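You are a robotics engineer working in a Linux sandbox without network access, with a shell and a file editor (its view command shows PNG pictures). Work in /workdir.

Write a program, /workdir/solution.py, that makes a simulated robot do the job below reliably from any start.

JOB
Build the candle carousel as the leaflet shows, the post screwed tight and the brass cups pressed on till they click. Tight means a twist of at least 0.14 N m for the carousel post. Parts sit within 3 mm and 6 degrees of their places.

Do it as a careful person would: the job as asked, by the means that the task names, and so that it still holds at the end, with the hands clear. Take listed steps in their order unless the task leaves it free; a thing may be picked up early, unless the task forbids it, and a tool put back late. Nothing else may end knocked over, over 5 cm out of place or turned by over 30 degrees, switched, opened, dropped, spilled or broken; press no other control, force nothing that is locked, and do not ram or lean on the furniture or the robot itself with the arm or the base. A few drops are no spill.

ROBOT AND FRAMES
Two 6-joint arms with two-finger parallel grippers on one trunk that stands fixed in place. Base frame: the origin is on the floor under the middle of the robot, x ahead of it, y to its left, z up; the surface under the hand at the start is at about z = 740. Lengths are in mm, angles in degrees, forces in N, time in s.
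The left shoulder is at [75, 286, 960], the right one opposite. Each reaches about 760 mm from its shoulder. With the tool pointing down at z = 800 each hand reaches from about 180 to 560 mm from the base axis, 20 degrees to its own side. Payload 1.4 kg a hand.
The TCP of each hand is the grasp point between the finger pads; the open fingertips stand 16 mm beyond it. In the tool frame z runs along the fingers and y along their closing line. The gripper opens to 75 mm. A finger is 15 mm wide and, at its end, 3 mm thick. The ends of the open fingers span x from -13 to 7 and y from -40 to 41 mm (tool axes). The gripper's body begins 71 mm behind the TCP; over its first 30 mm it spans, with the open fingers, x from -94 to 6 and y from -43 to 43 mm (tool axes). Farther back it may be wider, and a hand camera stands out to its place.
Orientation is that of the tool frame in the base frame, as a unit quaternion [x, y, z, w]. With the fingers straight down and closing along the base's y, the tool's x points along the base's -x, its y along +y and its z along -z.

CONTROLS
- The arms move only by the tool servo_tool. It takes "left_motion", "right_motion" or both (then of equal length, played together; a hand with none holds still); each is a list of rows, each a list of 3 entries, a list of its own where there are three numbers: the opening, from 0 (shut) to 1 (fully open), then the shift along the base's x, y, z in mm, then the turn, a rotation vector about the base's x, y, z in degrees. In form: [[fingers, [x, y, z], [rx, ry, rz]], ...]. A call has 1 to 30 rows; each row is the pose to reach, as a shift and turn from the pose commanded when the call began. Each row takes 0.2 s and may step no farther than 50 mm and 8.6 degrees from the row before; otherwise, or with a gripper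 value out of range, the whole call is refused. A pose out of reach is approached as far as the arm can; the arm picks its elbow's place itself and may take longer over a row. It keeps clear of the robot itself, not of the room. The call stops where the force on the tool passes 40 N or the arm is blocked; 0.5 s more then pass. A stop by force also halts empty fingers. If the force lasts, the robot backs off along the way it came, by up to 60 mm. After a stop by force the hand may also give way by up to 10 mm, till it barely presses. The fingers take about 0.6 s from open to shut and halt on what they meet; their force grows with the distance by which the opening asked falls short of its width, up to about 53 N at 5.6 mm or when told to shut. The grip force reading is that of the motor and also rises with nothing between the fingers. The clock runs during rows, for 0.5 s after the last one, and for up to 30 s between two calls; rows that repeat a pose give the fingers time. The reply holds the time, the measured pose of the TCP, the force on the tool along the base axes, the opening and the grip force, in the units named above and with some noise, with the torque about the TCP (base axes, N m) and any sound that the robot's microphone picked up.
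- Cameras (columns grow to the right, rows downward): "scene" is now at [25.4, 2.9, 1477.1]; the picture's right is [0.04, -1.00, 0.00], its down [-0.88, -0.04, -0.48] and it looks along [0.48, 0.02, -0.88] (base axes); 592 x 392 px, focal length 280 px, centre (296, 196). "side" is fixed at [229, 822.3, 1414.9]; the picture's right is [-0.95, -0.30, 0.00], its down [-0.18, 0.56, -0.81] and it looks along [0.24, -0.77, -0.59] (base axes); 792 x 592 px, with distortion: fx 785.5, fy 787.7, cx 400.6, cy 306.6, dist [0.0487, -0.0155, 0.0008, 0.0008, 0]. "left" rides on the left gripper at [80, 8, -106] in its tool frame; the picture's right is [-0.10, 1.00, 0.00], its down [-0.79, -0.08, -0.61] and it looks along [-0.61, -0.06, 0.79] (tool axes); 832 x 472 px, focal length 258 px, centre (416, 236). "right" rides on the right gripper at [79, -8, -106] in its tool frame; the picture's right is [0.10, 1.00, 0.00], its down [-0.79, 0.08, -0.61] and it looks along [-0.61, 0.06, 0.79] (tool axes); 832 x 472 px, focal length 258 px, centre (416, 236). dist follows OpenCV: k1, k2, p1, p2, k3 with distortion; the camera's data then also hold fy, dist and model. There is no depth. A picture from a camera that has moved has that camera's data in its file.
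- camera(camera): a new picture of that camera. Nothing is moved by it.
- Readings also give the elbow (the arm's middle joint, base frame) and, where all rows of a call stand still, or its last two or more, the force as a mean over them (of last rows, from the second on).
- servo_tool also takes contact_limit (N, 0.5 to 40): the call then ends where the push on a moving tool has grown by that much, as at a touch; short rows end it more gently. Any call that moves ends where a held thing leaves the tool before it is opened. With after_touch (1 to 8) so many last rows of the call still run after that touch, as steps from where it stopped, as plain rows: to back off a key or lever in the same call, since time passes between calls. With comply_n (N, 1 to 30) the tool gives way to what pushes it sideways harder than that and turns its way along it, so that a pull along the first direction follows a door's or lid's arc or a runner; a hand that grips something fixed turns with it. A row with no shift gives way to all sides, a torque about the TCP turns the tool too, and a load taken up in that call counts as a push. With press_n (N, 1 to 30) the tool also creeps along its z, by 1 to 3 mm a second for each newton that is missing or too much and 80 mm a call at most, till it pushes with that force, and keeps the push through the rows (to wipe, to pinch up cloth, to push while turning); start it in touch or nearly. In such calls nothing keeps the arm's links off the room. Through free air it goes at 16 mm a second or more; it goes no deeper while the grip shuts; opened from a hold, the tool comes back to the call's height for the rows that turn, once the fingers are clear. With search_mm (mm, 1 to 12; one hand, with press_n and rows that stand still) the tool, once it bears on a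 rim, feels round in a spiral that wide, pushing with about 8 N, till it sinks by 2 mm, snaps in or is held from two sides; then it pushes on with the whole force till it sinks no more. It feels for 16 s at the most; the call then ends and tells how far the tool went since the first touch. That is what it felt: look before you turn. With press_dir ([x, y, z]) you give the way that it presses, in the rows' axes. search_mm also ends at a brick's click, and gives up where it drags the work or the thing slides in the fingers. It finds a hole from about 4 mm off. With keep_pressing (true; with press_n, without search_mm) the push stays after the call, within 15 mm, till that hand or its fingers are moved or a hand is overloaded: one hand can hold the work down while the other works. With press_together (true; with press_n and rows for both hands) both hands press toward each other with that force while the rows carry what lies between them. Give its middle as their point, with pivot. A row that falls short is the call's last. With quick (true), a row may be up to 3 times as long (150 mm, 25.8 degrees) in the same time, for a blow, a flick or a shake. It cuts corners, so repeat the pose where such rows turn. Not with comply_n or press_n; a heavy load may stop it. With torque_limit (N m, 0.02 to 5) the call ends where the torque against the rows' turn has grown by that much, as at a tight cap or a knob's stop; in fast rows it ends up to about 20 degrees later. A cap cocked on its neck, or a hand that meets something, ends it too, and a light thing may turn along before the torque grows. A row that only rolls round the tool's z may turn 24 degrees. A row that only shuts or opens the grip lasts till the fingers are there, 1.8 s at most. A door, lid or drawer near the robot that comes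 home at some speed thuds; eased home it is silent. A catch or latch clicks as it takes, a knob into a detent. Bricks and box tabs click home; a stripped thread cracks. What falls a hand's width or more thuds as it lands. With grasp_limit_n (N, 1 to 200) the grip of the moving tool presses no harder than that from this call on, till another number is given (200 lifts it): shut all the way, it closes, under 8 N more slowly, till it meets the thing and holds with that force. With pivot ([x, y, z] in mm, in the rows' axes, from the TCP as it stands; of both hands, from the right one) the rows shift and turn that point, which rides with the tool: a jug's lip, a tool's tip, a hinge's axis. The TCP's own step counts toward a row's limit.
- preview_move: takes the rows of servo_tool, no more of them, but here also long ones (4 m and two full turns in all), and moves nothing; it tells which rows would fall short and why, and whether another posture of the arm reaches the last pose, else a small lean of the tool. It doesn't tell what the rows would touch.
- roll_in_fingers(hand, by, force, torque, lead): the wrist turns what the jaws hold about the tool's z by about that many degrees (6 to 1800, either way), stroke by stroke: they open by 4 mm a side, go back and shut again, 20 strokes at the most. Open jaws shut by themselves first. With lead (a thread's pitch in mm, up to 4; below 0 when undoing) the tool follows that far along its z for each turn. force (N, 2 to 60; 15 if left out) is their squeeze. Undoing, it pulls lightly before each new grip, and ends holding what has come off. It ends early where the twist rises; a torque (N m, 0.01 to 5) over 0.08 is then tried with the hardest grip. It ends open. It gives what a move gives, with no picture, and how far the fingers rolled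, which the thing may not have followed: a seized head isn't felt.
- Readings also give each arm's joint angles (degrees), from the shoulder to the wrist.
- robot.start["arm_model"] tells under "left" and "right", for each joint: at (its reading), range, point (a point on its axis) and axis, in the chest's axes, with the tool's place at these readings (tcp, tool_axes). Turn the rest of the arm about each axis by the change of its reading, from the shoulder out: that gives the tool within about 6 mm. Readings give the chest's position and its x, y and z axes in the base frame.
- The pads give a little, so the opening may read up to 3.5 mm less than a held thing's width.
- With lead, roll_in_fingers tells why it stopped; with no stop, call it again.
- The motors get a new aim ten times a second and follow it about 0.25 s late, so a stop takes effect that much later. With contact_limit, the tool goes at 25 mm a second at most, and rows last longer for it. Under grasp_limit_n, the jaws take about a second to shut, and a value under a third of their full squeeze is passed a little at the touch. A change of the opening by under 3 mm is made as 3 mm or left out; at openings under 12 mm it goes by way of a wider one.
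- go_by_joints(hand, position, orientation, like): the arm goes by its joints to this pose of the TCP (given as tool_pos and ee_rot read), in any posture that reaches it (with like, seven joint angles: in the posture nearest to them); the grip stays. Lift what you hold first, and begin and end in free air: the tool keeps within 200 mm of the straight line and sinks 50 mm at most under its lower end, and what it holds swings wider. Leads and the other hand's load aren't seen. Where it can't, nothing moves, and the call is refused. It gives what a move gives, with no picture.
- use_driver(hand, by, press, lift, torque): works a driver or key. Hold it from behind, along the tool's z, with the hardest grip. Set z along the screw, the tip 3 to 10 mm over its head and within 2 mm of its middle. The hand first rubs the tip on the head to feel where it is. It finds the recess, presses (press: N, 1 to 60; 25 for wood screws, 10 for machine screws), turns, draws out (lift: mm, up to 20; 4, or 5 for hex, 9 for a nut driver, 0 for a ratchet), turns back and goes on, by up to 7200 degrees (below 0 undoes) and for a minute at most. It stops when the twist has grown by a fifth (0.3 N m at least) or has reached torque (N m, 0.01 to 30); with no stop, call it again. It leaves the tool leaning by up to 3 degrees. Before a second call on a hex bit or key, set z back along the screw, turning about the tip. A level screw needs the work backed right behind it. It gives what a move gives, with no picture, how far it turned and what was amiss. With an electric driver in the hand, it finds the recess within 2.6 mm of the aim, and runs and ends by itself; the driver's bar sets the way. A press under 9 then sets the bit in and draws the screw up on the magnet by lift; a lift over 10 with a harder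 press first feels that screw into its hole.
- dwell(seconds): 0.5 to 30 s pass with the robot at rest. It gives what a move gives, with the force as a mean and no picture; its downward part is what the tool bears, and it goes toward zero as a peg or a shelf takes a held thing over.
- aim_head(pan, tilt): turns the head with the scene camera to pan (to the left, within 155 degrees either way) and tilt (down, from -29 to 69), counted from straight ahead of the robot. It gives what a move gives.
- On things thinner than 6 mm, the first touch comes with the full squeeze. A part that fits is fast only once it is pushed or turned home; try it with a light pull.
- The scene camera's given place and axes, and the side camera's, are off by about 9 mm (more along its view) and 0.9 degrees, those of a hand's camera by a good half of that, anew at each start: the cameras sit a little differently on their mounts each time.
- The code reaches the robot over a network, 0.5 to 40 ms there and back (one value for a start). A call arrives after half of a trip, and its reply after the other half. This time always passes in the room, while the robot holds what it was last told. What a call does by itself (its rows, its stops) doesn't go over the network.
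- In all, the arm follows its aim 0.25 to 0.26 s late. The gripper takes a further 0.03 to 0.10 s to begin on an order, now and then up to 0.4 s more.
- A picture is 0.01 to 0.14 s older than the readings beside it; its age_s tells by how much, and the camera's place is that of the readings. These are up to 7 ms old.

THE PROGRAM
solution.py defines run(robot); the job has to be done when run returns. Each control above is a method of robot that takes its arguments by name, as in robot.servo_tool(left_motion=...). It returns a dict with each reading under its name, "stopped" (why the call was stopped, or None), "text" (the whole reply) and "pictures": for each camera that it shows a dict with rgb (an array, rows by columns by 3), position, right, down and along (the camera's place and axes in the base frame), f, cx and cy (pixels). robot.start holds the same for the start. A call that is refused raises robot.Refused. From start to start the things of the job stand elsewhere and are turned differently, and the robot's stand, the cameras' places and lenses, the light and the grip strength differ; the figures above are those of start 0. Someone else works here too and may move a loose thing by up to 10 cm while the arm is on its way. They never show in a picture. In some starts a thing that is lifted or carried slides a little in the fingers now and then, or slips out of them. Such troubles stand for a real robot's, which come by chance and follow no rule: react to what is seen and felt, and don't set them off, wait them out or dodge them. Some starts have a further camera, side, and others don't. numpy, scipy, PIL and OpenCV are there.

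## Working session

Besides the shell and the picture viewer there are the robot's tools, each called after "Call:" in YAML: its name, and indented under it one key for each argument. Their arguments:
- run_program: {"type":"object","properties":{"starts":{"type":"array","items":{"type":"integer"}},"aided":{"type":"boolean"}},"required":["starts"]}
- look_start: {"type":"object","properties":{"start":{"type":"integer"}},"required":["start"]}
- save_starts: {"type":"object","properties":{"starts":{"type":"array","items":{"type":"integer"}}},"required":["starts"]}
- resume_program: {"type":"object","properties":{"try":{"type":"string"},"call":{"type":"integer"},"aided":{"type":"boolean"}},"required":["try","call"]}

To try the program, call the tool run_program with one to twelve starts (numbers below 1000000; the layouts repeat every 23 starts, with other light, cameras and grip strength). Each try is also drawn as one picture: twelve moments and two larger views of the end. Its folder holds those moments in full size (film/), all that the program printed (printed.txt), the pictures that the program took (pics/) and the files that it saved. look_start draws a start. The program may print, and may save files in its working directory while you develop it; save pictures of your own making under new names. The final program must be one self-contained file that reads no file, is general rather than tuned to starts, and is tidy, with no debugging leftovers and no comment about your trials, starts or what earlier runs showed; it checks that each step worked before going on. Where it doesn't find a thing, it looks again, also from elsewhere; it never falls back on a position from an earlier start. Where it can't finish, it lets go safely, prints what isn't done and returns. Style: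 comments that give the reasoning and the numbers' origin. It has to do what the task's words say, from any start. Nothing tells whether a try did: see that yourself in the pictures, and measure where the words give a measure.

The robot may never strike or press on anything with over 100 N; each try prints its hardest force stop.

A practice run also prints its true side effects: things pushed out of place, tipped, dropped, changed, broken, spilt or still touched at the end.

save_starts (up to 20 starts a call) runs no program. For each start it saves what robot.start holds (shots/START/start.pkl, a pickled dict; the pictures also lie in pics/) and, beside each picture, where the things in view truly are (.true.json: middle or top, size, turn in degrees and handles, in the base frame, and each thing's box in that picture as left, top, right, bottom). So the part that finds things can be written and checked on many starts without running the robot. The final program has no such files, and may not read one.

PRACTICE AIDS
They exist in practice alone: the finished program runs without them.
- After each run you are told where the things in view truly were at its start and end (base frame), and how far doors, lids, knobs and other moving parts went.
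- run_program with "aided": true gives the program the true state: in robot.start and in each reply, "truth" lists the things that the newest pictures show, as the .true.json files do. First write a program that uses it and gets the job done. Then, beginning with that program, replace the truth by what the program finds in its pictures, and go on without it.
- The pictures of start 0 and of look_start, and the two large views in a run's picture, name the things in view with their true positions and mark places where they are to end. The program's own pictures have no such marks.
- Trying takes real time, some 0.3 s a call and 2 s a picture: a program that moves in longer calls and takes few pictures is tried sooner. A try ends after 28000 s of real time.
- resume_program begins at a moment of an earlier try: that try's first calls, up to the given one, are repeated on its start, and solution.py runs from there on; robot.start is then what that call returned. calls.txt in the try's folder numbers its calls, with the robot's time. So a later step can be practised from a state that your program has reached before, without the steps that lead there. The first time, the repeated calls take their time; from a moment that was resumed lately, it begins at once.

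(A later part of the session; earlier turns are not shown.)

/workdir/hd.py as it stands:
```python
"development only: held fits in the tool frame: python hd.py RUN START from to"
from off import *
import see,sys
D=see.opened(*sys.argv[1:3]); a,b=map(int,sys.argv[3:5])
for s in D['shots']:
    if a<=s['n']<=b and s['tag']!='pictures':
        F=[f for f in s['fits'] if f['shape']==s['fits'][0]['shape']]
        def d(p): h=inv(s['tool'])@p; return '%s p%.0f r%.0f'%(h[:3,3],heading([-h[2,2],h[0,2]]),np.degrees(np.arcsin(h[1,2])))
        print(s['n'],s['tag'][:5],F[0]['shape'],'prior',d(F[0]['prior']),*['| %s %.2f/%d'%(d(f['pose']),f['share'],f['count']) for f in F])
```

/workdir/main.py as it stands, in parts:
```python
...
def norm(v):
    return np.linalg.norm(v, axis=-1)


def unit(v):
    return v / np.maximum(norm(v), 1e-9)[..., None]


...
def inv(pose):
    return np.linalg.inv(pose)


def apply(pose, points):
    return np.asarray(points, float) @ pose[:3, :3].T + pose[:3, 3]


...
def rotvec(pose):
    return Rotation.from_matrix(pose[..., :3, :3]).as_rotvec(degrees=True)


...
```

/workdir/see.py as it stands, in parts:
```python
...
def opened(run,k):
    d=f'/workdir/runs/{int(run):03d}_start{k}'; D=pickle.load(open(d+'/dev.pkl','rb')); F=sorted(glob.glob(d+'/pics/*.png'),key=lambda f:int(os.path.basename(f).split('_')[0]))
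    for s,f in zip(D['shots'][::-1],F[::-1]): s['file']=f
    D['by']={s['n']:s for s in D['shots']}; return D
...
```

View /workdir/v/a.png

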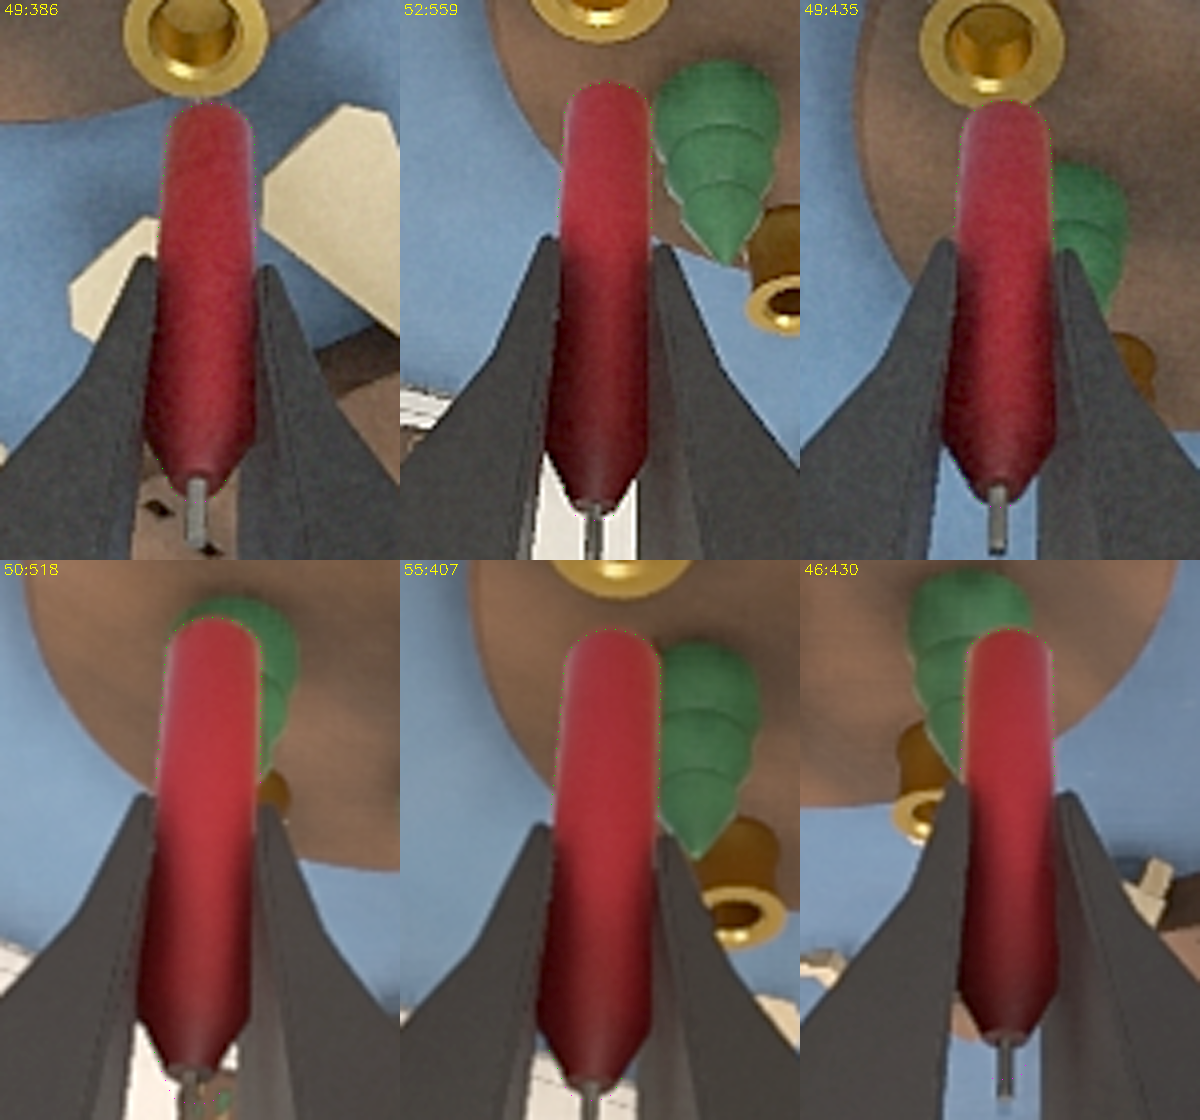

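```bash
cd /workdir && export OMP_NUM_THREADS=1 OPENBLAS_NUM_THREADS=1 && cat > hb5.py <<'E'
from off import *
import see,sys
for k in sys.argv[2:]:
    D=see.opened(sys.argv[1],k); prev=None
    for s in D['shots']:
        if s['tag'] not in('observe','set_down','carry'): prev=None if s['tag']!='pictures' else prev; continue
        F=[f for f in s['fits'] if f['shape']==s['fits'][0]['shape']]; shape=getattr(main,F[0]['shape'])
        T=inv(s['tool']); first=prev is None; p0=T@F[0]['prior'] if first else prev
        best=max(F[1:],key=lambda f:f['share']) if len(F)>1 else None; ok=best and best['share']>F[0]['share']+.12
        eye=(T@s['eye'])[:3,3]
        def d(p):
            pts=shape.corners[::7]; a,b=apply(p0,pts),apply(T@p,pts); ua,ub=unit(a-eye),unit(b-eye)
            return 'px %.1f along %.1f pitch %.0f'%(258*norm(ua-ub).mean(),(norm(b-eye)-norm(a-eye)).mean(),rotvec(T@p@inv(p0))[1])
        if ok: print(k,s['n'],F[0]['shape'],'FIRST' if first else '     ','%.2f'%F[0]['share'],d(F[0]['pose']),'| %.2f'%best['share'],d(best['pose']))
        prev=T@(best if ok else F[0])['pose']
E
python hb5.py 45 46 47 48 49 50 51 52 53 54 55
```

```text
46 428 CANDLE FIRST 0.58 px 0.7 along -0.1 pitch 1 | 0.88 px 13.8 along 4.5 pitch 5
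46 513 CANDLE       0.05 px 0.1 along 0.0 pitch -0 | 0.25 px 3.1 along 1.9 pitch -3
46 529 CANDLE FIRST 0.59 px 0.3 along 0.1 pitch 0 | 0.96 px 19.6 along 7.6 pitch -2
46 557 CANDLE       0.45 px 0.4 along 0.1 pitch 0 | 0.68 px 3.0 along 2.6 pitch -2
46 594 CANDLE FIRST 0.58 px 0.4 along 0.2 pitch -1 | 0.96 px 20.2 along 8.8 pitch -0
46 731 VANE FIRST 0.41 px 1.6 along -0.1 pitch -1 | 1.00 px 4.5 along -2.8 pitch 7
46 856 VANE       0.45 px 2.0 along -0.4 pitch 4 | 0.68 px 3.3 along 0.8 pitch 2
47 463 CANDLE       0.51 px 1.0 along 0.2 pitch -1 | 0.88 px 2.2 along 3.1 pitch -1
47 471 CANDLE       0.67 px 0.1 along -0.0 pitch 0 | 0.83 px 0.9 along 1.0 pitch -1
47 618 VANE FIRST 0.59 px 1.1 along -0.3 pitch 0 | 1.00 px 6.8 along 1.7 pitch 0
47 1107 VANE FIRST 0.44 px 1.1 along -0.4 pitch -0 | 0.76 px 2.8 along -0.7 pitch 1
48 238 TREE       0.66 px 0.6 along -0.1 pitch -0 | 0.80 px 2.5 along -3.6 pitch 1
48 480 CUP       0.66 px 0.1 along -0.1 pitch 0 | 0.80 px 0.7 along 1.8 pitch 2
48 613 CANDLE       0.54 px 0.6 along -0.1 pitch 0 | 0.68 px 2.4 along 0.2 pitch 1
48 615 CANDLE       0.62 px 2.6 along -0.4 pitch -0 | 0.77 px 1.8 along 1.7 pitch -2
48 642 CANDLE       0.50 px 0.4 along 0.1 pitch -0 | 0.67 px 3.1 along 2.2 pitch -2
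48 909 VANE       0.60 px 1.8 along -0.2 pitch 2 | 0.78 px 3.7 along -0.5 pitch -5
48 1298 VANE       0.68 px 0.7 along 0.4 pitch -1 | 0.88 px 1.1 along 1.3 pitch 2
49 384 CANDLE FIRST 0.40 px 0.7 along 0.0 pitch 1 | 0.86 px 18.0 along 7.7 pitch -1
49 391 CANDLE       0.64 px 0.3 along 0.1 pitch -0 | 0.83 px 3.8 along 1.9 pitch -4
49 433 CANDLE FIRST 0.55 px 2.3 along -0.2 pitch 3 | 0.96 px 16.9 along 4.0 pitch -3
49 466 CANDLE       0.61 px 0.5 along 0.0 pitch -0 | 0.78 px 3.2 along 3.0 pitch -2
49 582 VANE FIRST 0.50 px 1.1 along -0.5 pitch 3 | 0.85 px 5.2 along 0.3 pitch 0
49 772 VANE       0.69 px 0.4 along 0.1 pitch -0 | 0.94 px 5.6 along -1.3 pitch 10
49 863 VANE FIRST 0.39 px 2.6 along 0.4 pitch 1 | 0.98 px 2.1 along -0.4 pitch 1
50 516 CANDLE FIRST 0.38 px 0.7 along -0.1 pitch 1 | 0.82 px 16.4 along 1.5 pitch 1
50 556 CANDLE       0.58 px 0.2 along 0.0 pitch 0 | 0.70 px 3.2 along -0.8 pitch -5
50 611 CANDLE       0.58 px 0.2 along 0.0 pitch -0 | 0.73 px 2.7 along 1.1 pitch -1
50 636 CANDLE       0.43 px 0.7 along -0.0 pitch 0 | 0.75 px 4.1 along 1.9 pitch -6
50 681 CANDLE       0.38 px 1.0 along -0.1 pitch 2 | 0.54 px 3.4 along 0.4 pitch -4
50 736 CANDLE FIRST 0.63 px 1.4 along 0.3 pitch -1 | 0.83 px 2.3 along 3.3 pitch -1
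50 740 CANDLE       0.66 px 0.6 along -0.1 pitch -0 | 0.80 px 3.1 along 3.3 pitch -2
50 744 CANDLE       0.56 px 0.4 along -0.0 pitch 0 | 0.74 px 4.8 along -0.5 pitch 1
51 557 CANDLE       0.50 px 0.1 along -0.0 pitch -0 | 0.65 px 4.0 along 3.0 pitch -2
52 425 CUP FIRST 0.03 px 0.3 along 0.0 pitch -0 | 0.82 px 12.8 along 8.0 pitch -4
52 557 CANDLE FIRST 0.49 px 0.6 along 0.0 pitch 0 | 0.87 px 16.9 along 4.6 pitch -2
52 628 CANDLE       0.60 px 1.3 along 0.2 pitch -0 | 0.75 px 2.1 along 1.2 pitch 1
52 689 VANE FIRST 0.23 px 3.0 along -0.6 pitch -1 | 0.88 px 4.2 along -0.9 pitch -5
52 800 VANE       0.60 px 0.1 along 0.1 pitch -0 | 0.90 px 2.5 along 2.3 pitch 3
52 815 VANE FIRST 0.65 px 0.7 along 0.1 pitch -0 | 0.98 px 2.3 along -0.8 pitch -3
53 455 CUP FIRST 0.68 px 0.6 along 0.2 pitch 1 | 0.80 px 2.1 along 4.3 pitch 4
53 626 CANDLE FIRST 0.67 px 0.3 along 0.0 pitch 0 | 0.91 px 2.9 along 3.1 pitch -2
53 634 CANDLE       0.63 px 0.4 along 0.1 pitch -0 | 0.77 px 1.4 along 0.9 pitch -2
53 679 CANDLE       0.15 px 0.2 along -0.0 pitch 0 | 0.30 px 2.9 along 0.9 pitch 0
54 401 CANDLE       0.68 px 0.5 along 0.0 pitch 0 | 0.88 px 0.6 along -1.4 pitch -1
54 532 VANE FIRST 0.07 px 0.7 along 0.5 pitch 1 | 0.99 px 4.4 along 0.2 pitch -6
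55 405 CANDLE FIRST 0.53 px 1.5 along -0.5 pitch 2 | 0.88 px 19.3 along 2.0 pitch -2
55 462 CANDLE       0.55 px 1.0 along 0.2 pitch -1 | 0.70 px 1.4 along 1.4 pitch -1
55 478 CANDLE FIRST 0.70 px 1.5 along -0.1 pitch 2 | 0.88 px 3.8 along 2.4 pitch 0
55 614 VANE       0.68 px 0.2 along 0.0 pitch 0 | 1.00 px 4.1 along 0.9 pitch -2
55 850 VANE       0.64 px 1.1 along 0.1 pitch -1 | 0.78 px 1.2 along 0.7 pitch -1
55 929 VANE       0.55 px 0.4 along 0.0 pitch -0 | 0.70 px 0.1 along 0.0 pitch 0
```

```bash
cd /workdir && export OMP_NUM_THREADS=1 OPENBLAS_NUM_THREADS=1 && grep '^593 ' runs/045_start49/trace.txt;  grep '^769 ' runs/045_start49/trace.txt; grep '^986 ' runs/045_start50/trace.txt;  grep '^1194 ' runs/045_start50/trace.txt; cat runs/045_start50/printed.txt; python hd.py 45 49 593 680 | cut -c1-150 | head -24
```

```text
593 vane l 4 =5.6 14s w9.2 -2.4,0.6,34.5' -0.6,0.2,14.5' [ -0.4,-0.2,10.3 -0.7,0.3,11.7' 0.1,-1.0,11.4 -0.6,-0.8,11.2' -1.1,0.4,11.2 -2.0,0.7,10.6' -0.9,-1.3,10.4 -0.8,-0.7,11.3' -0.7,-0.0,11.4 -1.6,0.1,11.0' -0.9,1.4,11.3 -1.9,0.9,10.9' -1.4,-0.5,10.4 -1.1,0.3,11.4' -1.0,0.2,11.3 -1.6,0.6,11.2' 0.1,-1.0,10.9 ] 0.1,-1.0,10.9 0.5,-1.6,13.7 0.5,-1.4,34.3' 0.2,1.8,16.9' [ -0.0,-1.8,13.7 -1.0,-1.5,13.5' -0.5,-0.5,13.3 -1.6,-0.8,13.2' -1.6,-1.0,13.4 -1.7,-0.7,13.3' -0.6,0.7,12.4 -1.8,0.4,11.6' -0.3,0.3,11.0 -0.5,0.8,11.7' -1.2,-1.0,12.6 -0.2,0.4,12.3' 0.6,0.1,12.6 -0.1,0.3,11.6' 0.5,0.7,11.2 -0.3,0.8,11.6' -1.1,0.3,11.7 ] -1.1,0.3,11.7 -0.1,-0.1,13.4 0.1,-0.1,36.2' -0.6,0.4,17.9' [ -1.8,0.8,10.7 -2.0,1.8,11.9' -0.9,1.2,11.6 -1.6,1.1,11.4' -1.6,0.0,11.3 -1.4,1.0,11.6' -1.1,0.5,11.7 -1.8,0.0,11.8' -2.2,-0.6,11.7 -2.2,0.5,11.6' -2.3,0.2,11.4 -2.5,1.0,11.8' -1.7,-0.5,11.9 -1.8,0.3,11.7' -3.4,1.6,11.6 -3.4,2.1,11.8' -2.3,-1.1,12.0 ] -2.3,-1.1,12.0 -1.4,-1.6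,13.7 -0.0,-1.1,30.6' -1.4,-1.8,21.4' [ 1.6,-0.1,10.6 0.9,0.5,11.8' 1.2,0.6,10.3 0.8,1.0,11.0' 1.7,-1.3,10.4 1.9,0.0,10.7' 2.2,0.6,10.7 1.4,0.7,11.0' 1.6,-0.5,11.1 1.8,0.5,10.7' 0.8,-0.4,10.4 1.1,1.1,10.9' 2.2,-0.2,10.8 1.4,-0.2,10.9' 0.4,0.1,10.7 0.3,1.0,11.0' -0.1,-1.1,10.8 ] -0.1,-1.1,10.8 0.2,0.5,11.1 1.2,-1.9,30.4' -1.7,-1.2,21.7' [ -2.4,0.8,9.4 -2.9,1.0,11.0' -2.2,2.3,11.4 -2.6,2.4,9.6' -1.9,2.0,9.7 -2.4,2.4,11.1' -2.9,2.5,11.7 -3.2,3.4,9.8' -2.4,2.9,9.6 -3.0,3.4,11.2' -3.5,3.4,11.1 -3.7,4.1,9.8' -2.2,0.7,9.2 -1.2,1.9,10.9' -1.5,2.2,11.0 -1.5,2.8,11.2' -2.2,1.1,10.7 ] -2.2,1.1,10.7 -1.2,2.3,11.2 -3.0,2.8,31.2' 1.2,0.1,21.8' [ 2.4,-0.4,8.4 1.7,-0.3,10.5' 3.6,-1.4,10.1 2.8,-1.1,10.1' 1.8,0.2,10.5 1.5,0.4,10.4' 1.2,-2.1,10.1 1.2,-1.6,10.1' 2.1,-2.3,10.2 1.8,-2.1,10.3' 2.0,-1.3,10.4 1.1,-1.3,10.5' 2.4,-0.7,10.4 1.7,-1.3,10.8' 1.7,-0.4,10.7 1.2,0.2,11.0' 1.0,-1.4,11.1 ] 1.0,-1.4,11.1 0.8,-1.8,10.8 2.5,-0.8,27.8' TROUBLE a vane does not go into its seat
769 stock [382.7 -42.3] po0 tr0 cu0 ca0 hu0 va4 []
769 vane l 4 =7.7 17s -5.4,4.9,48.1' -2.1,-0.3,42.3' -2.0,-0.8,22.1' [ -1.4,-0.1,11.4 -0.3,0.2,11.7' 0.3,-0.2,11.4 0.4,0.1,11.4' 0.3,0.1,9.1 0.2,-0.0,9.8' 0.5,-0.2,5.4 0.1,-0.0,5.1' ] 0.1,-0.0,5.1 0.4,-0.4,0.2 0.4,-0.4,0.2 P1 0 0.4,-0.4,0.2 chk [0.1 0.7 0.8] 0.77
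986 vane l 2 =4.3 0s w9.0 10.1,-16.4,37.0' -5.7,6.9,16.0' [ 5.4,-2.5,15.3 6.3,-2.6,15.2' 0.1,2.5,10.9 2.3,0.1,12.1' -1.5,0.1,13.1 1.7,-0.5,13.4' -1.2,2.4,14.0 -0.2,-0.6,13.8' -0.4,0.3,13.6 0.1,-0.9,14.1' -1.2,0.5,13.7 0.3,-0.7,14.3' -0.2,-0.3,14.0 0.1,-0.7,14.1' -0.7,0.3,13.9 0.3,-0.6,14.2' -0.4,-0.8,14.1 ] -0.4,-0.8,14.1 -3.5,2.6,15.3 7.1,-7.7,30.9' -18.3,30.2,21.2' [ 3.8,1.4,17.1 6.0,3.4,18.3' 2.5,1.9,14.7 3.5,1.4,15.5' 0.5,1.1,14.8 1.6,0.4,14.9' 0.4,0.1,14.7 1.6,0.4,15.0' 1.2,1.5,14.6 1.1,0.2,15.0' 0.2,0.2,14.9 0.9,0.2,14.9' 0.1,-0.2,15.1 1.0,0.3,15.2' -0.2,1.2,14.8 0.6,0.4,14.8' 0.3,0.5,14.8 ] 0.3,0.5,14.8 0.5,1.1,16.0 -0.2,1.1,31.9' -4.6,21.3,22.2' [ 4.0,2.1,15.1 5.7,3.4,16.5' 3.1,1.5,15.4 3.6,1.5,15.0' 1.4,1.8,15.2 2.7,1.9,15.2' 1.9,1.4,14.8 2.6,1.8,15.2' 1.9,1.9,15.2 2.6,1.7,15.4' 0.5,1.7,14.8 1.9,1.6,15.2' 2.0,0.8,15.2 2.4,0.9,15.6' 0.3,2.3,15.3 1.6,1.6,15.4' 0.8,1.0,15.3 ] 0.8,1.0,15.3 0.6,1.5,15.8 -1.3,2.9,29.7' -4.3,21.3,21.3' [ 2.0,-1.7,15.9 4.0,0.2,17.2' 0.4,0.6,13.8 1.4,-0.2,14.3' 0.4,0.5,13.4 1.3,-0.1,14.5' -1.3,1.6,14.6 -0.2,1.2,15.1' 0.8,-0.7,14.2 1.1,-0.2,14.3' -0.9,-1.0,13.6 0.5,-0.2,14.4' -0.3,0.4,14.5 0.1,-0.2,14.1' -0.8,-0.2,13.6 -0.1,-0.1,14.2' -1.6,0.9,14.7 ] -1.6,0.9,14.7 -1.8,1.1,16.3 -3.7,1.9,29.9' -4.5,17.7,20.5' [ 4.9,2.6,17.4 7.1,4.2,18.2' 3.3,2.6,14.9 4.0,2.4,15.1' 2.8,2.2,14.3 4.1,2.3,15.3' 3.7,2.0,15.2 4.1,1.4,15.8' 3.1,1.8,15.6 3.9,1.6,15.0' 3.1,2.5,14.7 3.5,2.1,15.5' 1.2,1.9,15.1 2.8,2.7,15.2' 3.2,1.3,15.0 3.5,1.5,15.0' 1.9,1.6,15.1 ] 1.9,1.6,15.1 2.0,2.5,16.1 0.3,3.6,30.1' -4.3,16.5,25.1' [ 0.5,-1.1,14.5 2.9,0.3,15.5' 0.1,2.2,14.2 0.6,0.7,14.9' 0.3,0.2,14.0 0.7,-0.5,14.2' -2.0,-1.1,14.3 -0.7,-0.5,14.5' -2.1,-0.2,14.3 -1.5,0.1,14.4' -2.3,-0.5,14.2 -1.5,-0.5,14.2' -2.3,-0.8,14.1 -1.2,-0.8,14.2' -2.0,0.0,13.7 -1.9,-0.2,14.6' -1.4,-0.6,14.4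 ] -1.4,-0.6,14.4 -1.3,0.3,15.5 -3.6,0.5,28.3' TROUBLE a vane does not go into its seat
1194 stock [437.9  58. ] po0 tr0 cu0 ca0 hu0 va3 []
1194 vane l 2 >11.2 7s
Trouble: a vane does not go into its seat
Trouble: the base is not in sight
Trouble: the base is not in sight
Trouble: the left arm was stopped on its way: out of reach
built [1, 4, 4, 4, 1, 6]
593 insta BASE prior [ 96.7 -12.9 218.7] p-17 r4 | [ 96.9 -13.3 218.7] p-17 r4 0.91/206
596 as_pl VANE prior [44.4  1.7 85.7] p-26 r-0 | [42.1 -0.9 87.2] p-25 r-1 0.87/106 | [41.5 -0.9 87. ] p-26 r-0 0.88/105 | [ 36.5  -9.5 109.3] p-3 r80
599 as_pl VANE prior [19.4  2.  26.4] p-26 r-0 | [20.4  2.6 26.5] p-25 r0 0.80/79
606 obser VANE prior [14.3  0.  14.8] p-25 r-0 | [14.7 -0.2 15.2] p-24 r-0 0.97/36
608 obser VANE prior [14.3  0.  14.8] p-25 r-0 | [14.9 -0.3 15.5] p-24 r-0 0.95/37
610 obser VANE prior [14.9 -0.3 15.5] p-24 r-0 | [14.4 -0.3 14.7] p-25 r-0 1.00/23
612 obser VANE prior [14.9 -0.3 15.5] p-24 r-0 | [14.4 -0.3 14.7] p-25 r0 1.00/24
614 obser VANE prior [14.3  0.  14.8] p-25 r-0 | [14.8 -0.3 15.3] p-25 r-0 1.00/36
616 obser VANE prior [14.8 -0.3 15.3] p-25 r-0 | [14.6 -0.3 14.4] p-26 r-0 0.83/24
618 obser VANE prior [14.3  0.  14.8] p-25 r-0 | [15.2 -0.2 14.5] p-27 r-0 0.97/37
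620 obser VANE prior [14.3 -0.  14.8] p-25 r0 | [15.2 -0.3 14.6] p-27 r-0 0.97/37
622 obser VANE prior [15.2 -0.3 14.6] p-27 r-0 | [15.  -0.3 13.9] p-28 r-0 0.92/25
624 obser VANE prior [14.3  0.  14.8] p-25 r-0 | [15.1 -0.3 14.1] p-27 r-0 0.97/36
628 obser VANE prior [14.3  0.  14.8] p-25 r-0 | [15.2 -0.2 14.2] p-28 r-0 0.89/37
630 obser VANE prior [14.3  0.  14.8] p-25 r0 | [14.9 -0.2 14. ] p-28 r0 0.86/37
632 obser VANE prior [14.3  0.  14.8] p-25 r-0 | [15.3 -0.3 14.4] p-27 r-0 0.97/36
634 obser VANE prior [14.3 -0.  14.8] p-25 r-0 | [15.1 -0.2 14. ] p-28 r-0 0.97/37
636 obser VANE prior [14.3  0.  14.8] p-25 r-0 | [15.1 -0.2 14. ] p-28 r-0 0.97/37
638 obser VANE prior [14.3  0.  14.8] p-25 r-0 | [15.1 -0.2 14. ] p-28 r-0 0.97/37
640 obser VANE prior [14.3 -0.  14.8] p-25 r0 | [15.1 -0.2 13.9] p-28 r-0 0.97/37
642 obser VANE prior [14.3 -0.  14.8] p-25 r-0 | [15.2 -0.3 14.1] p-28 r-0 0.97/37
644 obser VANE prior [14.3  0.  14.8] p-25 r-0 | [15.1 -0.2 13.9] p-28 r-0 0.97/37
646 obser VANE prior [14.3  0.  14.8] p-25 r-0 | [15.1 -0.2 13.9] p-28 r0 0.97/37
650 obser VANE prior [14.3  0.  14.8] p-25 r-0 | [15.1 -0.2 14.1] p-28 r-0 0.78/37
```

```bash
cd /workdir && export OMP_NUM_THREADS=1 OPENBLAS_NUM_THREADS=1 && python see.py 45 49 606 610 620 636 50:999 50:1001 50:1009 50:1021 50:1023 h=90 z=2.5 c=3; python see.py 45 50 | awk '$1>=986 && $1<=1030' | cut -c1-260
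```

```text
989 l as_planned VANE 0.99/76 [-3.8  4.6 -1.1 -5.6 -1.6 -2. ]
992 l as_planned VANE 0.99/85 [-0.8 -1.7 -1.5 -1.1 -0.7  0.4]
1000 l observe VANE 0.97/29 [-0.3 -0.4  0.1 -0.1 -0.1 -0.1] BASE 0.72/255 [-1.   3.7 -1.4 -0.3 -0.1  0.4] BASE 0.73/256 [-1.   3.7 -1.5 -0.3 -0.1  0.4] SLOTTED_HUB 0.85/339 [ 0.2 -1.6  3.   1.4  3.8 -0.7] SLOTTED_HUB 0.55/341 [ 0.1 -2.6  2.2 -1.5  3.  -5.5]
1002 l observe VANE 0.89/28 [-0.3 -0.5  0.2  0.1 -0.  -0.2] BASE 0.77/249 [ 0.7 -1.7  0.  -0.  -0.1 -0.1] SLOTTED_HUB 0.93/371 [ 0.3 -1.5  2.8  2.1  3.4 -0.3] SLOTTED_HUB 0.91/369 [ 0.3 -1.5  2.8  1.9  3.5 -6.4]
1004 l observe VANE 0.87/30 [-0.2 -0.3  0.3 -0.  -0.1 -0.1] BASE 0.81/273 [-0.5  0.5  0.4  0.   0.   0. ] SLOTTED_HUB 0.87/339 [ 0.4 -1.5  2.9  2.3  3.6 -0.1] SLOTTED_HUB 0.68/345 [ 0.3 -1.7  2.5  1.5  3.5 -3.8]
1006 l observe VANE 0.90/20 [-0.  -0.1  0.1 -0.  -0.1 -0. ] BASE 0.78/252 [ 0.7 -0.   0.1 -0.  -0.   0. ] SLOTTED_HUB 0.94/348 [ 0.7 -1.1  2.5  0.8 -1.  -2.3] SLOTTED_HUB 0.94/347 [ 0.7 -1.2  2.5  0.7 -1.  -6.3]
1008 l observe VANE 0.86/28 [-0.4 -0.4  0.3  0.  -0.1 -0.1] BASE 0.74/241 [ 0.2 -1.1 -0.3 -0.  -0.1 -0.1] SLOTTED_HUB 0.94/348 [ 0.9 -1.4  2.7  0.5 -2.8 -7.7] SLOTTED_HUB 0.32/365 [ 0.4 -1.7  3.4 -2.1  1.1 -1.9]
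1010 l observe VANE 0.93/28 [-0.3 -0.5  0.3 -0.  -0.1 -0.2] BASE 0.78/258 [ 0.6 -0.2  0.5  0.2  0.2 -0.1] SLOTTED_HUB 0.77/352 [ 0.4 -0.7  2.3  1.4 -2.2 -9.2] SLOTTED_HUB 0.80/352 [ 0.4 -0.7  2.3  1.4 -2.3 -7.3]
1012 l observe VANE 0.96/28 [-0.3 -0.5  0.3  0.  -0.1 -0.2] BASE 0.77/262 [ 1.   0.4 -0.5 -0.2 -0.1  0.2] SLOTTED_HUB 0.91/352 [ 0.6 -1.2  2.7  2.  -2.5 -3.8] SLOTTED_HUB 0.33/357 [ 0.4 -1.2  3.   1.4 -0.9 -4.2]
1014 l observe VANE 0.93/28 [-0.3 -0.5  0.4  0.1 -0.1 -0.2] BASE 0.79/272 [-0.4  0.1 -0.5 -0.1  0.   0.1] SLOTTED_HUB 0.92/348 [ 0.7 -1.4  2.9  1.  -3.3 -0.9] SLOTTED_HUB 0.37/353 [ 0.5 -1.3  3.1  1.6 -2.3 -7.6]
1016 l observe VANE 0.93/28 [-0.3 -0.5  0.3  0.  -0.1 -0.2] BASE 0.80/271 [ 0.6  0.4  2.1  0.6  0.3 -0.1] SLOTTED_HUB 0.89/346 [-0.  -0.3  0.9  0.5 -3.5 -1.7] SLOTTED_HUB 0.87/346 [-0.  -0.3  1.   0.5 -3.4 -3.7]
1018 l observe VANE 0.96/28 [-0.3 -0.5  0.3  0.1 -0.1 -0.2] BASE 0.86/262 [-0.7  0.5  0.1  0.2  0.1  0. ] SLOTTED_HUB 0.78/343 [ 0.   0.   0.7 -0.4 -3.4 -1.6] SLOTTED_HUB 0.78/344 [-0.   0.   0.7 -0.3 -3.4 -3.6]
1022 l observe VANE 1.00/28 [-0.5 -0.4  0.1  0.   0.  -0. ] BASE 0.76/289 [-2.5  1.2  0.4 -0.   0.1  0. ] BASE 0.77/288 [-2.5  1.3  0.5 -0.2  0.2  0.1] SLOTTED_HUB 0.88/309 [ 0.1 -1.2  0.8  1.5  0.8 -7.7] SLOTTED_HUB 0.88/309 [ 0.1 -1.2  0.8  1.5  0.6 -5.7]
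1024 l observe VANE 0.89/28 [-0.5 -0.3  0.1  0.1 -0.  -0. ] BASE 0.80/240 [ 2.4 -1.  -2.2  0.1 -0.1 -0.3] SLOTTED_HUB 0.94/366 [ 0.  -0.7  3.2  1.3  0.4  0.1] SLOTTED_HUB 0.93/364 [-0.  -0.7  3.2  1.4  0.7 -5.9]
1026 l observe VANE 0.93/28 [-0.5 -0.3  0.1  0.  -0.  -0.1] BASE 0.77/283 [-0.5 -2.   2.  -0.  -0.1  0.2] SLOTTED_HUB 0.87/320 [-0.3 -0.7  0.4  1.4 -0.3  0. ] SLOTTED_HUB 0.76/323 [-0.5 -0.7  0.7  1.4  0.9 -8. ]
1028 l observe VANE 0.86/28 [-0.4 -0.3  0.2 -0.  -0.1 -0.1] BASE 0.79/275 [ 0.5 -0.7  0.1 -0.1 -0.   0.1] SLOTTED_HUB 0.88/334 [-0.4 -0.7 -0.  -0.3 -1.1 -0.1] SLOTTED_HUB 0.35/342 [-0.5 -0.3  0.2  0.9 -0.  -2.4]
1030 l observe VANE 0.89/28 [-0.5 -0.3  0.2 -0.1 -0.1 -0.1] BASE 0.79/272 [ 0.6 -0.1 -0.1  0.3  0.  -0.1] SLOTTED_HUB 0.94/339 [-0.4  0.2  0.4 -1.2 -3.7 -0.3] SLOTTED_HUB 0.95/341 [-0.6  0.2  0.6 -1.1 -3.1 -6.3]Traceback (most recent call last):
  File "/workdir/see.py", line 26, in <module>
    s=opened(A[0],k)['by'][int(a)]; last={f['shape']:f for f in s['fits']}; h=int(o.get('h',90))
      ~~~~~~~~~~~~~~~~~~~~^^^^^^^^
KeyError: 999
```

```bash
cd /workdir && export OMP_NUM_THREADS=1 OPENBLAS_NUM_THREADS=1 && python see.py 45 49 606 610 620 50:1000 50:1002 50:1010 50:1022 50:1024 50:1030 h=90 z=2.4 c=3
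```

```text
(no output)
```

View /workdir/v/a.png

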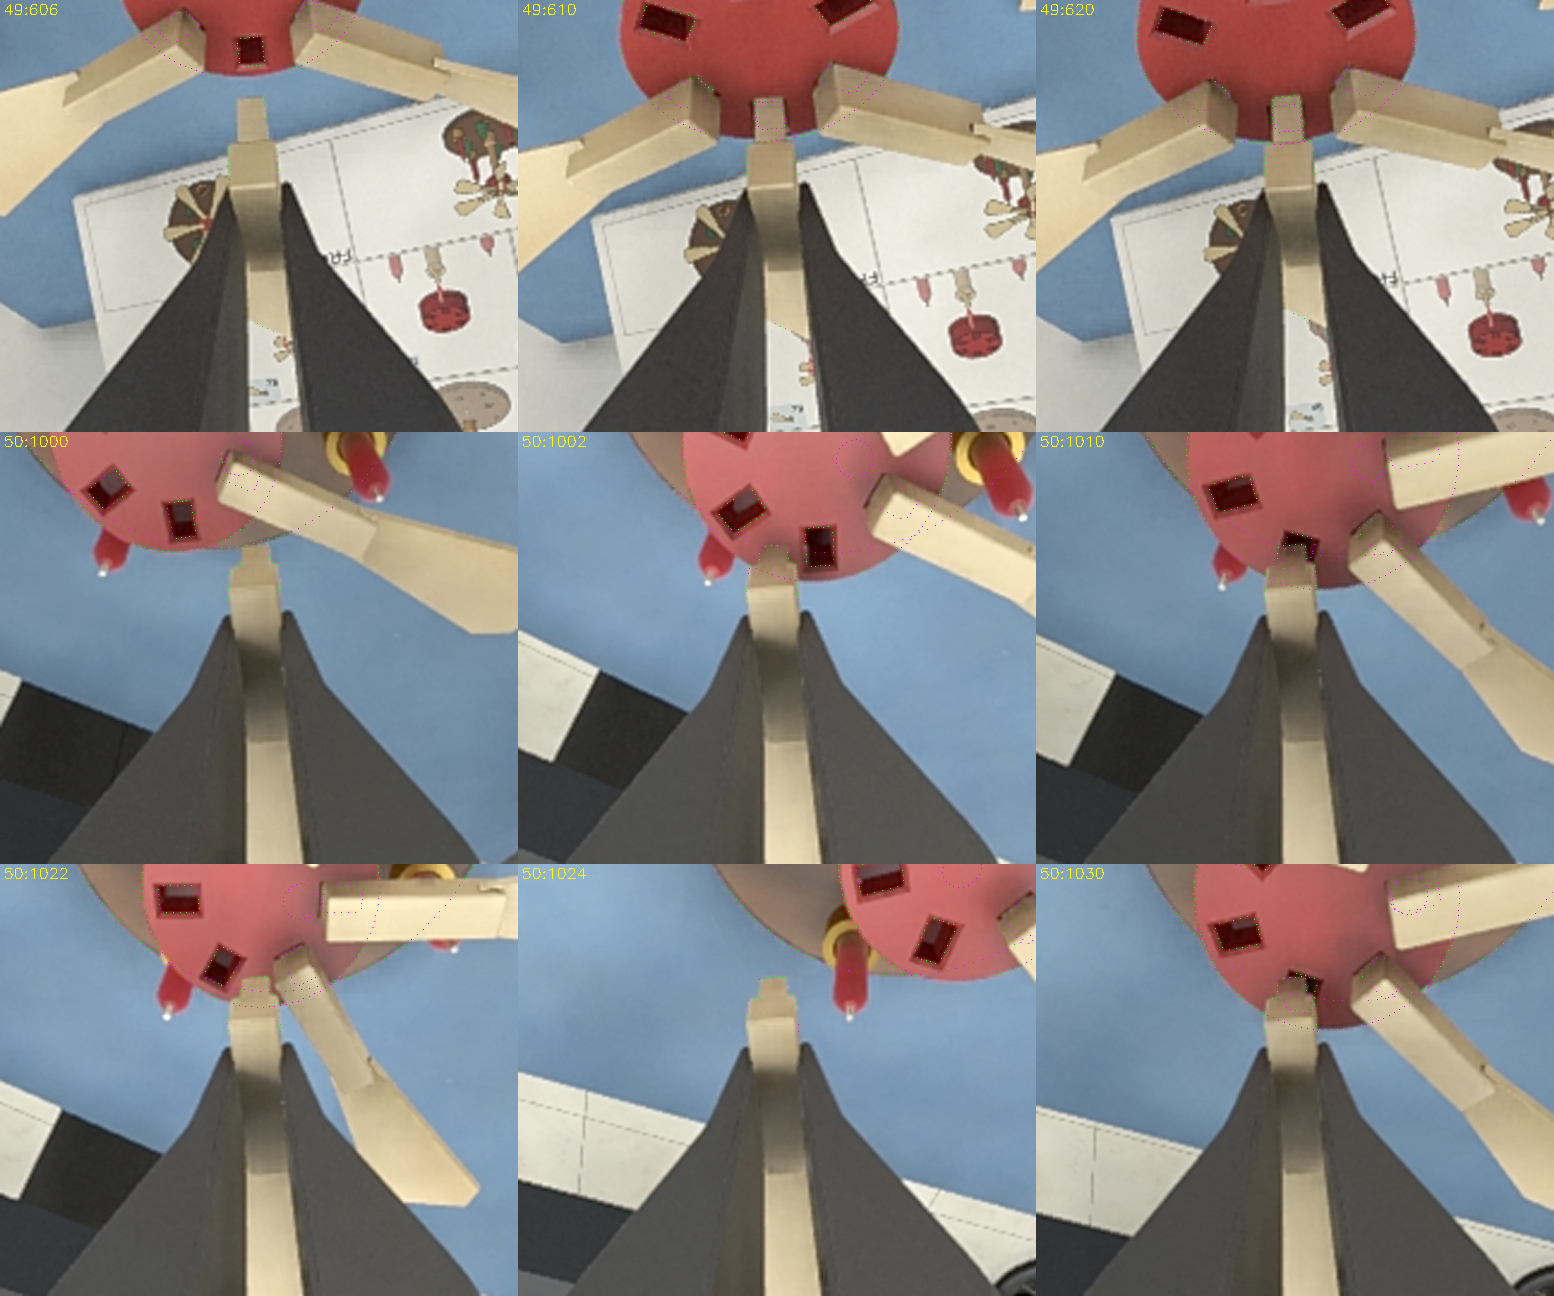

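```bash
cd /workdir && export OMP_NUM_THREADS=1 OPENBLAS_NUM_THREADS=1 && cat > lj.py <<'E'
"development only: python lj.py RUN START from to : moves with joint angles"
import sys,see,numpy as np,main
D=see.opened(*sys.argv[1:3]); a,b=map(int,sys.argv[3:5])
for n,name,k,r in D['log']:
    if a<=n<=b and name!='camera':
        h=k.get('hand') or ('left' if 'left_motion' in k else 'right'); rows=k.get(h+'_motion'); extra=[l for l in r['text'].split('\n') if not l.startswith(('left_','right_','left j','right j','clock','chest','head'))]
        print(n,h[0],'%dx o%.0f %s %s'%(len(rows),rows[-1][0]*75,np.array(rows[-1][1]).round().astype(int),np.array(rows[-1][2]).round().astype(int)),np.array(r[h+'_tool_pos']).round().astype(int),'q',np.delete(r[h+'_joint angles'],2).round().astype(int),'F',np.array(r[h+'_contact_force']).round().astype(int),'w',r[h+'_gripper_width'],' | '.join(extra)[:int(sys.argv[5]) if len(sys.argv)>5 else 150])
E
python lj.py 45 50 986 1027; python lj.py 45 50 1105 1194 | grep -v "w [0-9.]* $"
```

```text
986 r 7x o22 [  3 -33  23] [0 0 0] [ 342 -300  787] q [-22  54  96  66  42 -41] F [ 2 -1 -2] w 22.3 
987 r 16x o22 [-115 -128  192] [-58   4 -28] [ 228 -429  979] q [-36  -8 112  72  89 -11] F [-1  2 -2] w 22.3 
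988 l 27x o20 [  76 -665 -122] [-42   0  -5] [ 308 -235  862] q [56 50 76 19 71 84] F [ 2 -2  0] w 19.1 
990 l 6x o20 [ -3   5 -17] [-5 -2 -2] [ 303 -230  838] q [55 50 84  5 69 83] F [ 0 -1  0] w 19.1 
991 l 5x o20 [ 11 -26 -32] [-1  0  0] [ 315 -256  811] q [56 59 75  4 68 84] F [-2  4  1] w 19.1 
993 l 2x o20 [-2 -2 -5] [0 0 0] [ 314 -258  807] q [56 59 75  3 68 84] F [0 1 0] w 19.1 
994 l 2x o20 [-1  0 -2] [0 0 0] [ 312 -259  805] q [56 59 75  3 68 84] F [1 0 0] w 19.1 
995 l 5x o20 [  3  -9 -11] [0 0 0] [ 315 -266  794] q [56 63 72  3 68 84] F [-1  2  1] w 19.1 
996 l 2x o0 [0 0 0] [0 0 0] [ 315 -267  794] q [56 63 71  3 68 84] F [0 1 1] w 9.0 
997 l 3x o0 [ 1  0 30] [0 0 0] [ 314 -265  816] q [56 60 71  7 68 84] F [ 0  2 -2] w 9.0 
998 l 30x o0 [ 97 289 171] [  16  -70 -138] [414  18 990] q [ 42  36  54  83  85 -92] F [ 4 -4  2] w 9.0 
999 l 3x o0 [  1   7 -13] [ 3  2 -6] [422  19 982] q [ 42  38  54  83  86 -99] F [ 3 -4  0] w 9.0 
1001 l 4x o0 [-10  16 -17] [3 3 0] [407  40 959] q [  41   37   60   84   86 -100] F [ 3 -2  0] w 9.0 
1003 l 6x o0 [ 7 -7 -5] [0 0 0] [418  30 959] q [  41   39   57   84   86 -100] F [ 2 -2  1] w 9.0 
1005 l 6x o0 [-3  1 -3] [0 0 0] [413  35 954] q [  41   38   59   83   86 -100] F [ 4 -2  1] w 9.0 
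1007 l 6x o0 [-1  0 -3] [0 0 0] [409  34 955] q [  42   37   60   83   86 -100] F [ 5 -4  4] w 9.0 
1009 l 6x o0 [-1  0 -1] [0 0 0] [407  38 955] q [  41   37   61   83   86 -100] F [ 3 -3  2] w 9.0 
1011 l 6x o0 [1 1 0] [0 0 0] [408  38 955] q [  41   37   60   83   86 -100] F [ 3 -4  4] w 9.0 
1013 l 6x o0 [ 0  1 -2] [0 0 0] [408  40 955] q [  41   36   62   83   86 -100] F [ 3 -1  3] w 9.0 
1015 l 6x o0 [1 0 0] [0 0 0] [408  40 955] q [  41   37   61   83   86 -100] F [ 2 -3  7] w 9.0 
1017 l 6x o0 [0 1 0] [0 0 0] [408  41 955] q [  41   36   62   83   86 -100] F [ 1 -3  3] w 9.0 
1019 l 6x o0 [0 0 0] [0 0 0] [408  41 955] q [  41   36   62   83   86 -100] F [ 3 -3  6] w 9.0 
1020 l 2x o0 [-4  4 10] [0 0 0] [405  44 956] q [  41   36   62   83   86 -100] F [-2  2 -1] w 9.0 
1021 l 5x o0 [-1  1 18] [0 0 0] [414  36 976] q [  41   36   58   84   86 -100] F [ 3 -3  0] w 9.0 
1023 l 13x o0 [-11  29  -9] [  0  -3 -15] [390  76 964] q [  39   25   78   78   89 -116] F [ 2 -1  1] w 9.0 
1025 l 6x o0 [ 21 -29  -8] [0 0 0] [413  48 961] q [  40   33   66   81   89 -116] F [ 0 -1  0] w 9.0 
1027 l 6x o0 [-3 -2 -2] [0 0 0] [410  46 957] q [  41   33   67   81   89 -116] F [ 1 -1  2] w 9.0 
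```

```bash
cd /workdir && export OMP_NUM_THREADS=1 OPENBLAS_NUM_THREADS=1 && python hd.py 45 49 680 790 | cut -c1-170 | awk 'NR%4==0 || $1>730'; python lj.py 45 49 594 626 | cut -c1-150;  python see.py 45 49 599 606 624 690 733 772 h=130 z=1.7 c=3
```

```text
686 obser VANE prior [14.1 -0.2 14. ] p-26 r-0 | [14.1 -0.3 13.6] p-27 r-0 0.79/24
696 obser VANE prior [14.3  0.  14.8] p-25 r-0 | [14.8 -0.3 15.2] p-25 r-0 0.75/36
704 obser VANE prior [14.3  0.  14.8] p-25 r-0 | [14.8 -0.3 15.1] p-25 r-0 0.81/36
712 obser VANE prior [14.3 -0.  14.8] p-25 r-0 | [13.8 -0.4 13.6] p-27 r-0 0.77/35
722 obser VANE prior [14.8 -0.3 15.1] p-25 r-0 | [13.9 -0.4 13.4] p-27 r-0 0.82/22
730 obser VANE prior [14.8 -0.3 15.1] p-25 r-0 | [13.8 -0.4 13.3] p-27 r-0 0.83/23
732 obser VANE prior [14.8 -0.3 15.1] p-25 r-0 | [13.6 -0.4 13. ] p-28 r-0 0.83/23
734 obser VANE prior [14.8 -0.3 15.1] p-25 r-0 | [13.6 -0.4 12.9] p-28 r-0 0.78/23
738 obser VANE prior [14.3 -0.  14.8] p-25 r-0 | [14.4 -0.4 14.7] p-26 r-0 0.75/36
772 obser VANE prior [14.3  0.  14.8] p-25 r-0 | [14.7 -0.4 15. ] p-25 r-0 0.69/36 | [15.5 -0.2 11. ] p-36 r0 0.94/36 | [16.1 -0.1  9.9] p-32 r0 0.83/36
774 obser VANE prior [15.5 -0.2 11. ] p-36 r0 | [15.6 -0.1 11.1] p-36 r0 0.71/35
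776 obser VANE prior [15.5 -0.2 11. ] p-36 r0 | [15.9 -0.1 11.3] p-36 r0 0.65/37 | [ 8.7 -1.7  0.9] p-43 r0 0.35/26 | [16.3 -0.  10.2] p-36 r0 0.71/38
778 obser VANE prior [15.5 -0.2 11. ] p-36 r0 | [15.5 -0.2 11. ] p-36 r0 0.72/36
780 obser VANE prior [15.5 -0.2 11. ] p-36 r0 | [15.5 -0.2 11.1] p-36 r0 0.69/36 | [11.5 -1.6  2.5] p-41 r0 0.39/28 | [15.6 -0.2 10.8] p-36 r0 0.69/36
782 obser VANE prior [15.5 -0.2 11.1] p-36 r0 | [15.3 -0.2 10.8] p-36 r0 0.65/23 | [15.3 -0.2 10.9] p-36 r0 0.61/23 | [15.1 -0.2 10.5] p-36 r0 0.55/22
784 obser VANE prior [15.5 -0.2 11.1] p-36 r0 | [15.5 -0.2 11.1] p-36 r0 0.70/18
789 insta BASE prior [150.4  -1.5 179.2] p-33 r0 | [150.4  -1.2 179.3] p-33 r0 0.92/118
594 r 16x o20 [-178 -397    1] [ -7   9 -68] [ 232 -430  981] q [-36  -7 111  72  89 -11] F [2 0 2] w 19.9 
595 l 18x o20 [ 205 -260 -124] [ -13  -17 -111] [435 168 857] q [ 16  30  94  50  68 -70] F [-1 -1  0] w 20.2 
597 l 2x o20 [ -3  -3 -15] [ 0  0 -1] [432 164 843] q [ 16  31  96  47  68 -70] F [1 0 1] w 20.2 
598 l 5x o20 [  0   1 -49] [0 0 0] [431 165 793] q [ 16  36 101  38  68 -71] F [0 0 1] w 20.2 
600 l 2x o20 [2 1 0] [0 0 0] [433 166 793] q [ 16  36 101  38  68 -71] F [-2  0  0] w 20.2 
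601 l 5x o20 [  0   0 -13] [0 0 0] [435 166 782] q [ 16  38 101  36  68 -71] F [ 0  0 -1] w 20.2 
602 l 2x o20 [-1  0 -1] [0 0 0] [434 166 780] q [ 16  38 101  36  68 -71] F [2 0 1] w 20.2 
603 l 2x o0 [0 0 0] [0 0 0] [433 166 780] q [ 16  38 102  36  67 -71] F [ 0 -1  2] w 9.2 
604 l 3x o0 [ 1  0 30] [0 0 0] [432 167 805] q [ 16  35 100  41  67 -71] F [0 0 0] w 9.2 
605 l 21x o0 [ -23 -213  160] [ 4  1 78] [410 -46 972] q [ 46  48  39  76 101  33] F [0 2 0] w 9.2 
607 l 5x o0 [  2   0 -13] [ 0 -1 -1] [412 -47 952] q [ 46  45  47  69 101  32] F [ 5 -6  3] w 9.2 
609 l 6x o0 [ 0  0 -4] [0 0 0] [412 -47 948] q [ 46  45  49  68 101  32] F [0 1 0] w 9.2 
611 l 6x o0 [ 0  0 -2] [0 0 0] [412 -47 948] q [ 46  44  50  67 101  32] F [ 5 -5  3] w 9.2 
613 l 6x o0 [ 0  1 -1] [0 0 0] [411 -46 947] q [ 46  44  50  68 101  32] F [ 2 -2  2] w 9.2 
615 l 6x o0 [1 0 0] [0 0 0] [412 -47 947] q [ 46  44  50  67 101  32] F [ 2 -2  2] w 9.0 
617 l 6x o0 [0 1 0] [0 0 0] [412 -46 947] q [ 46  44  51  67 101  32] F [ 2 -3  1] w 9.0 
619 l 6x o0 [0 0 0] [0 0 0] [413 -45 948] q [ 45  44  50  67 101  32] F [ 4 -6  1] w 9.0 
621 l 6x o0 [ 1 -1  0] [0 0 0] [413 -46 947] q [ 46  45  50  67 101  32] F [0 1 0] w 9.0 
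623 l 6x o0 [0 0 0] [0 0 0] [412 -46 947] q [ 46  44  50  67 101  32] F [ 2 -2  0] w 9.0 
625 l 6x o0 [ 0 -1  0] [0 0 0] [413 -47 947] q [ 46  45  49  68 101  32] F [ 2 -2  1] w 9.0 
626 l 1x o0 [ 1 -2  2] [0 0 0] [414 -48 950] q [ 46  45  48  68 101  32] F [-1  0  1] w 9.0 Traceback (most recent call last):
  File "/workdir/see.py", line 26, in <module>
    s=opened(A[0],k)['by'][int(a)]; last={f['shape']:f for f in s['fits']}; h=int(o.get('h',90))
      ~~~~~~~~~~~~~~~~~~~~^^^^^^^^
KeyError: 733
```

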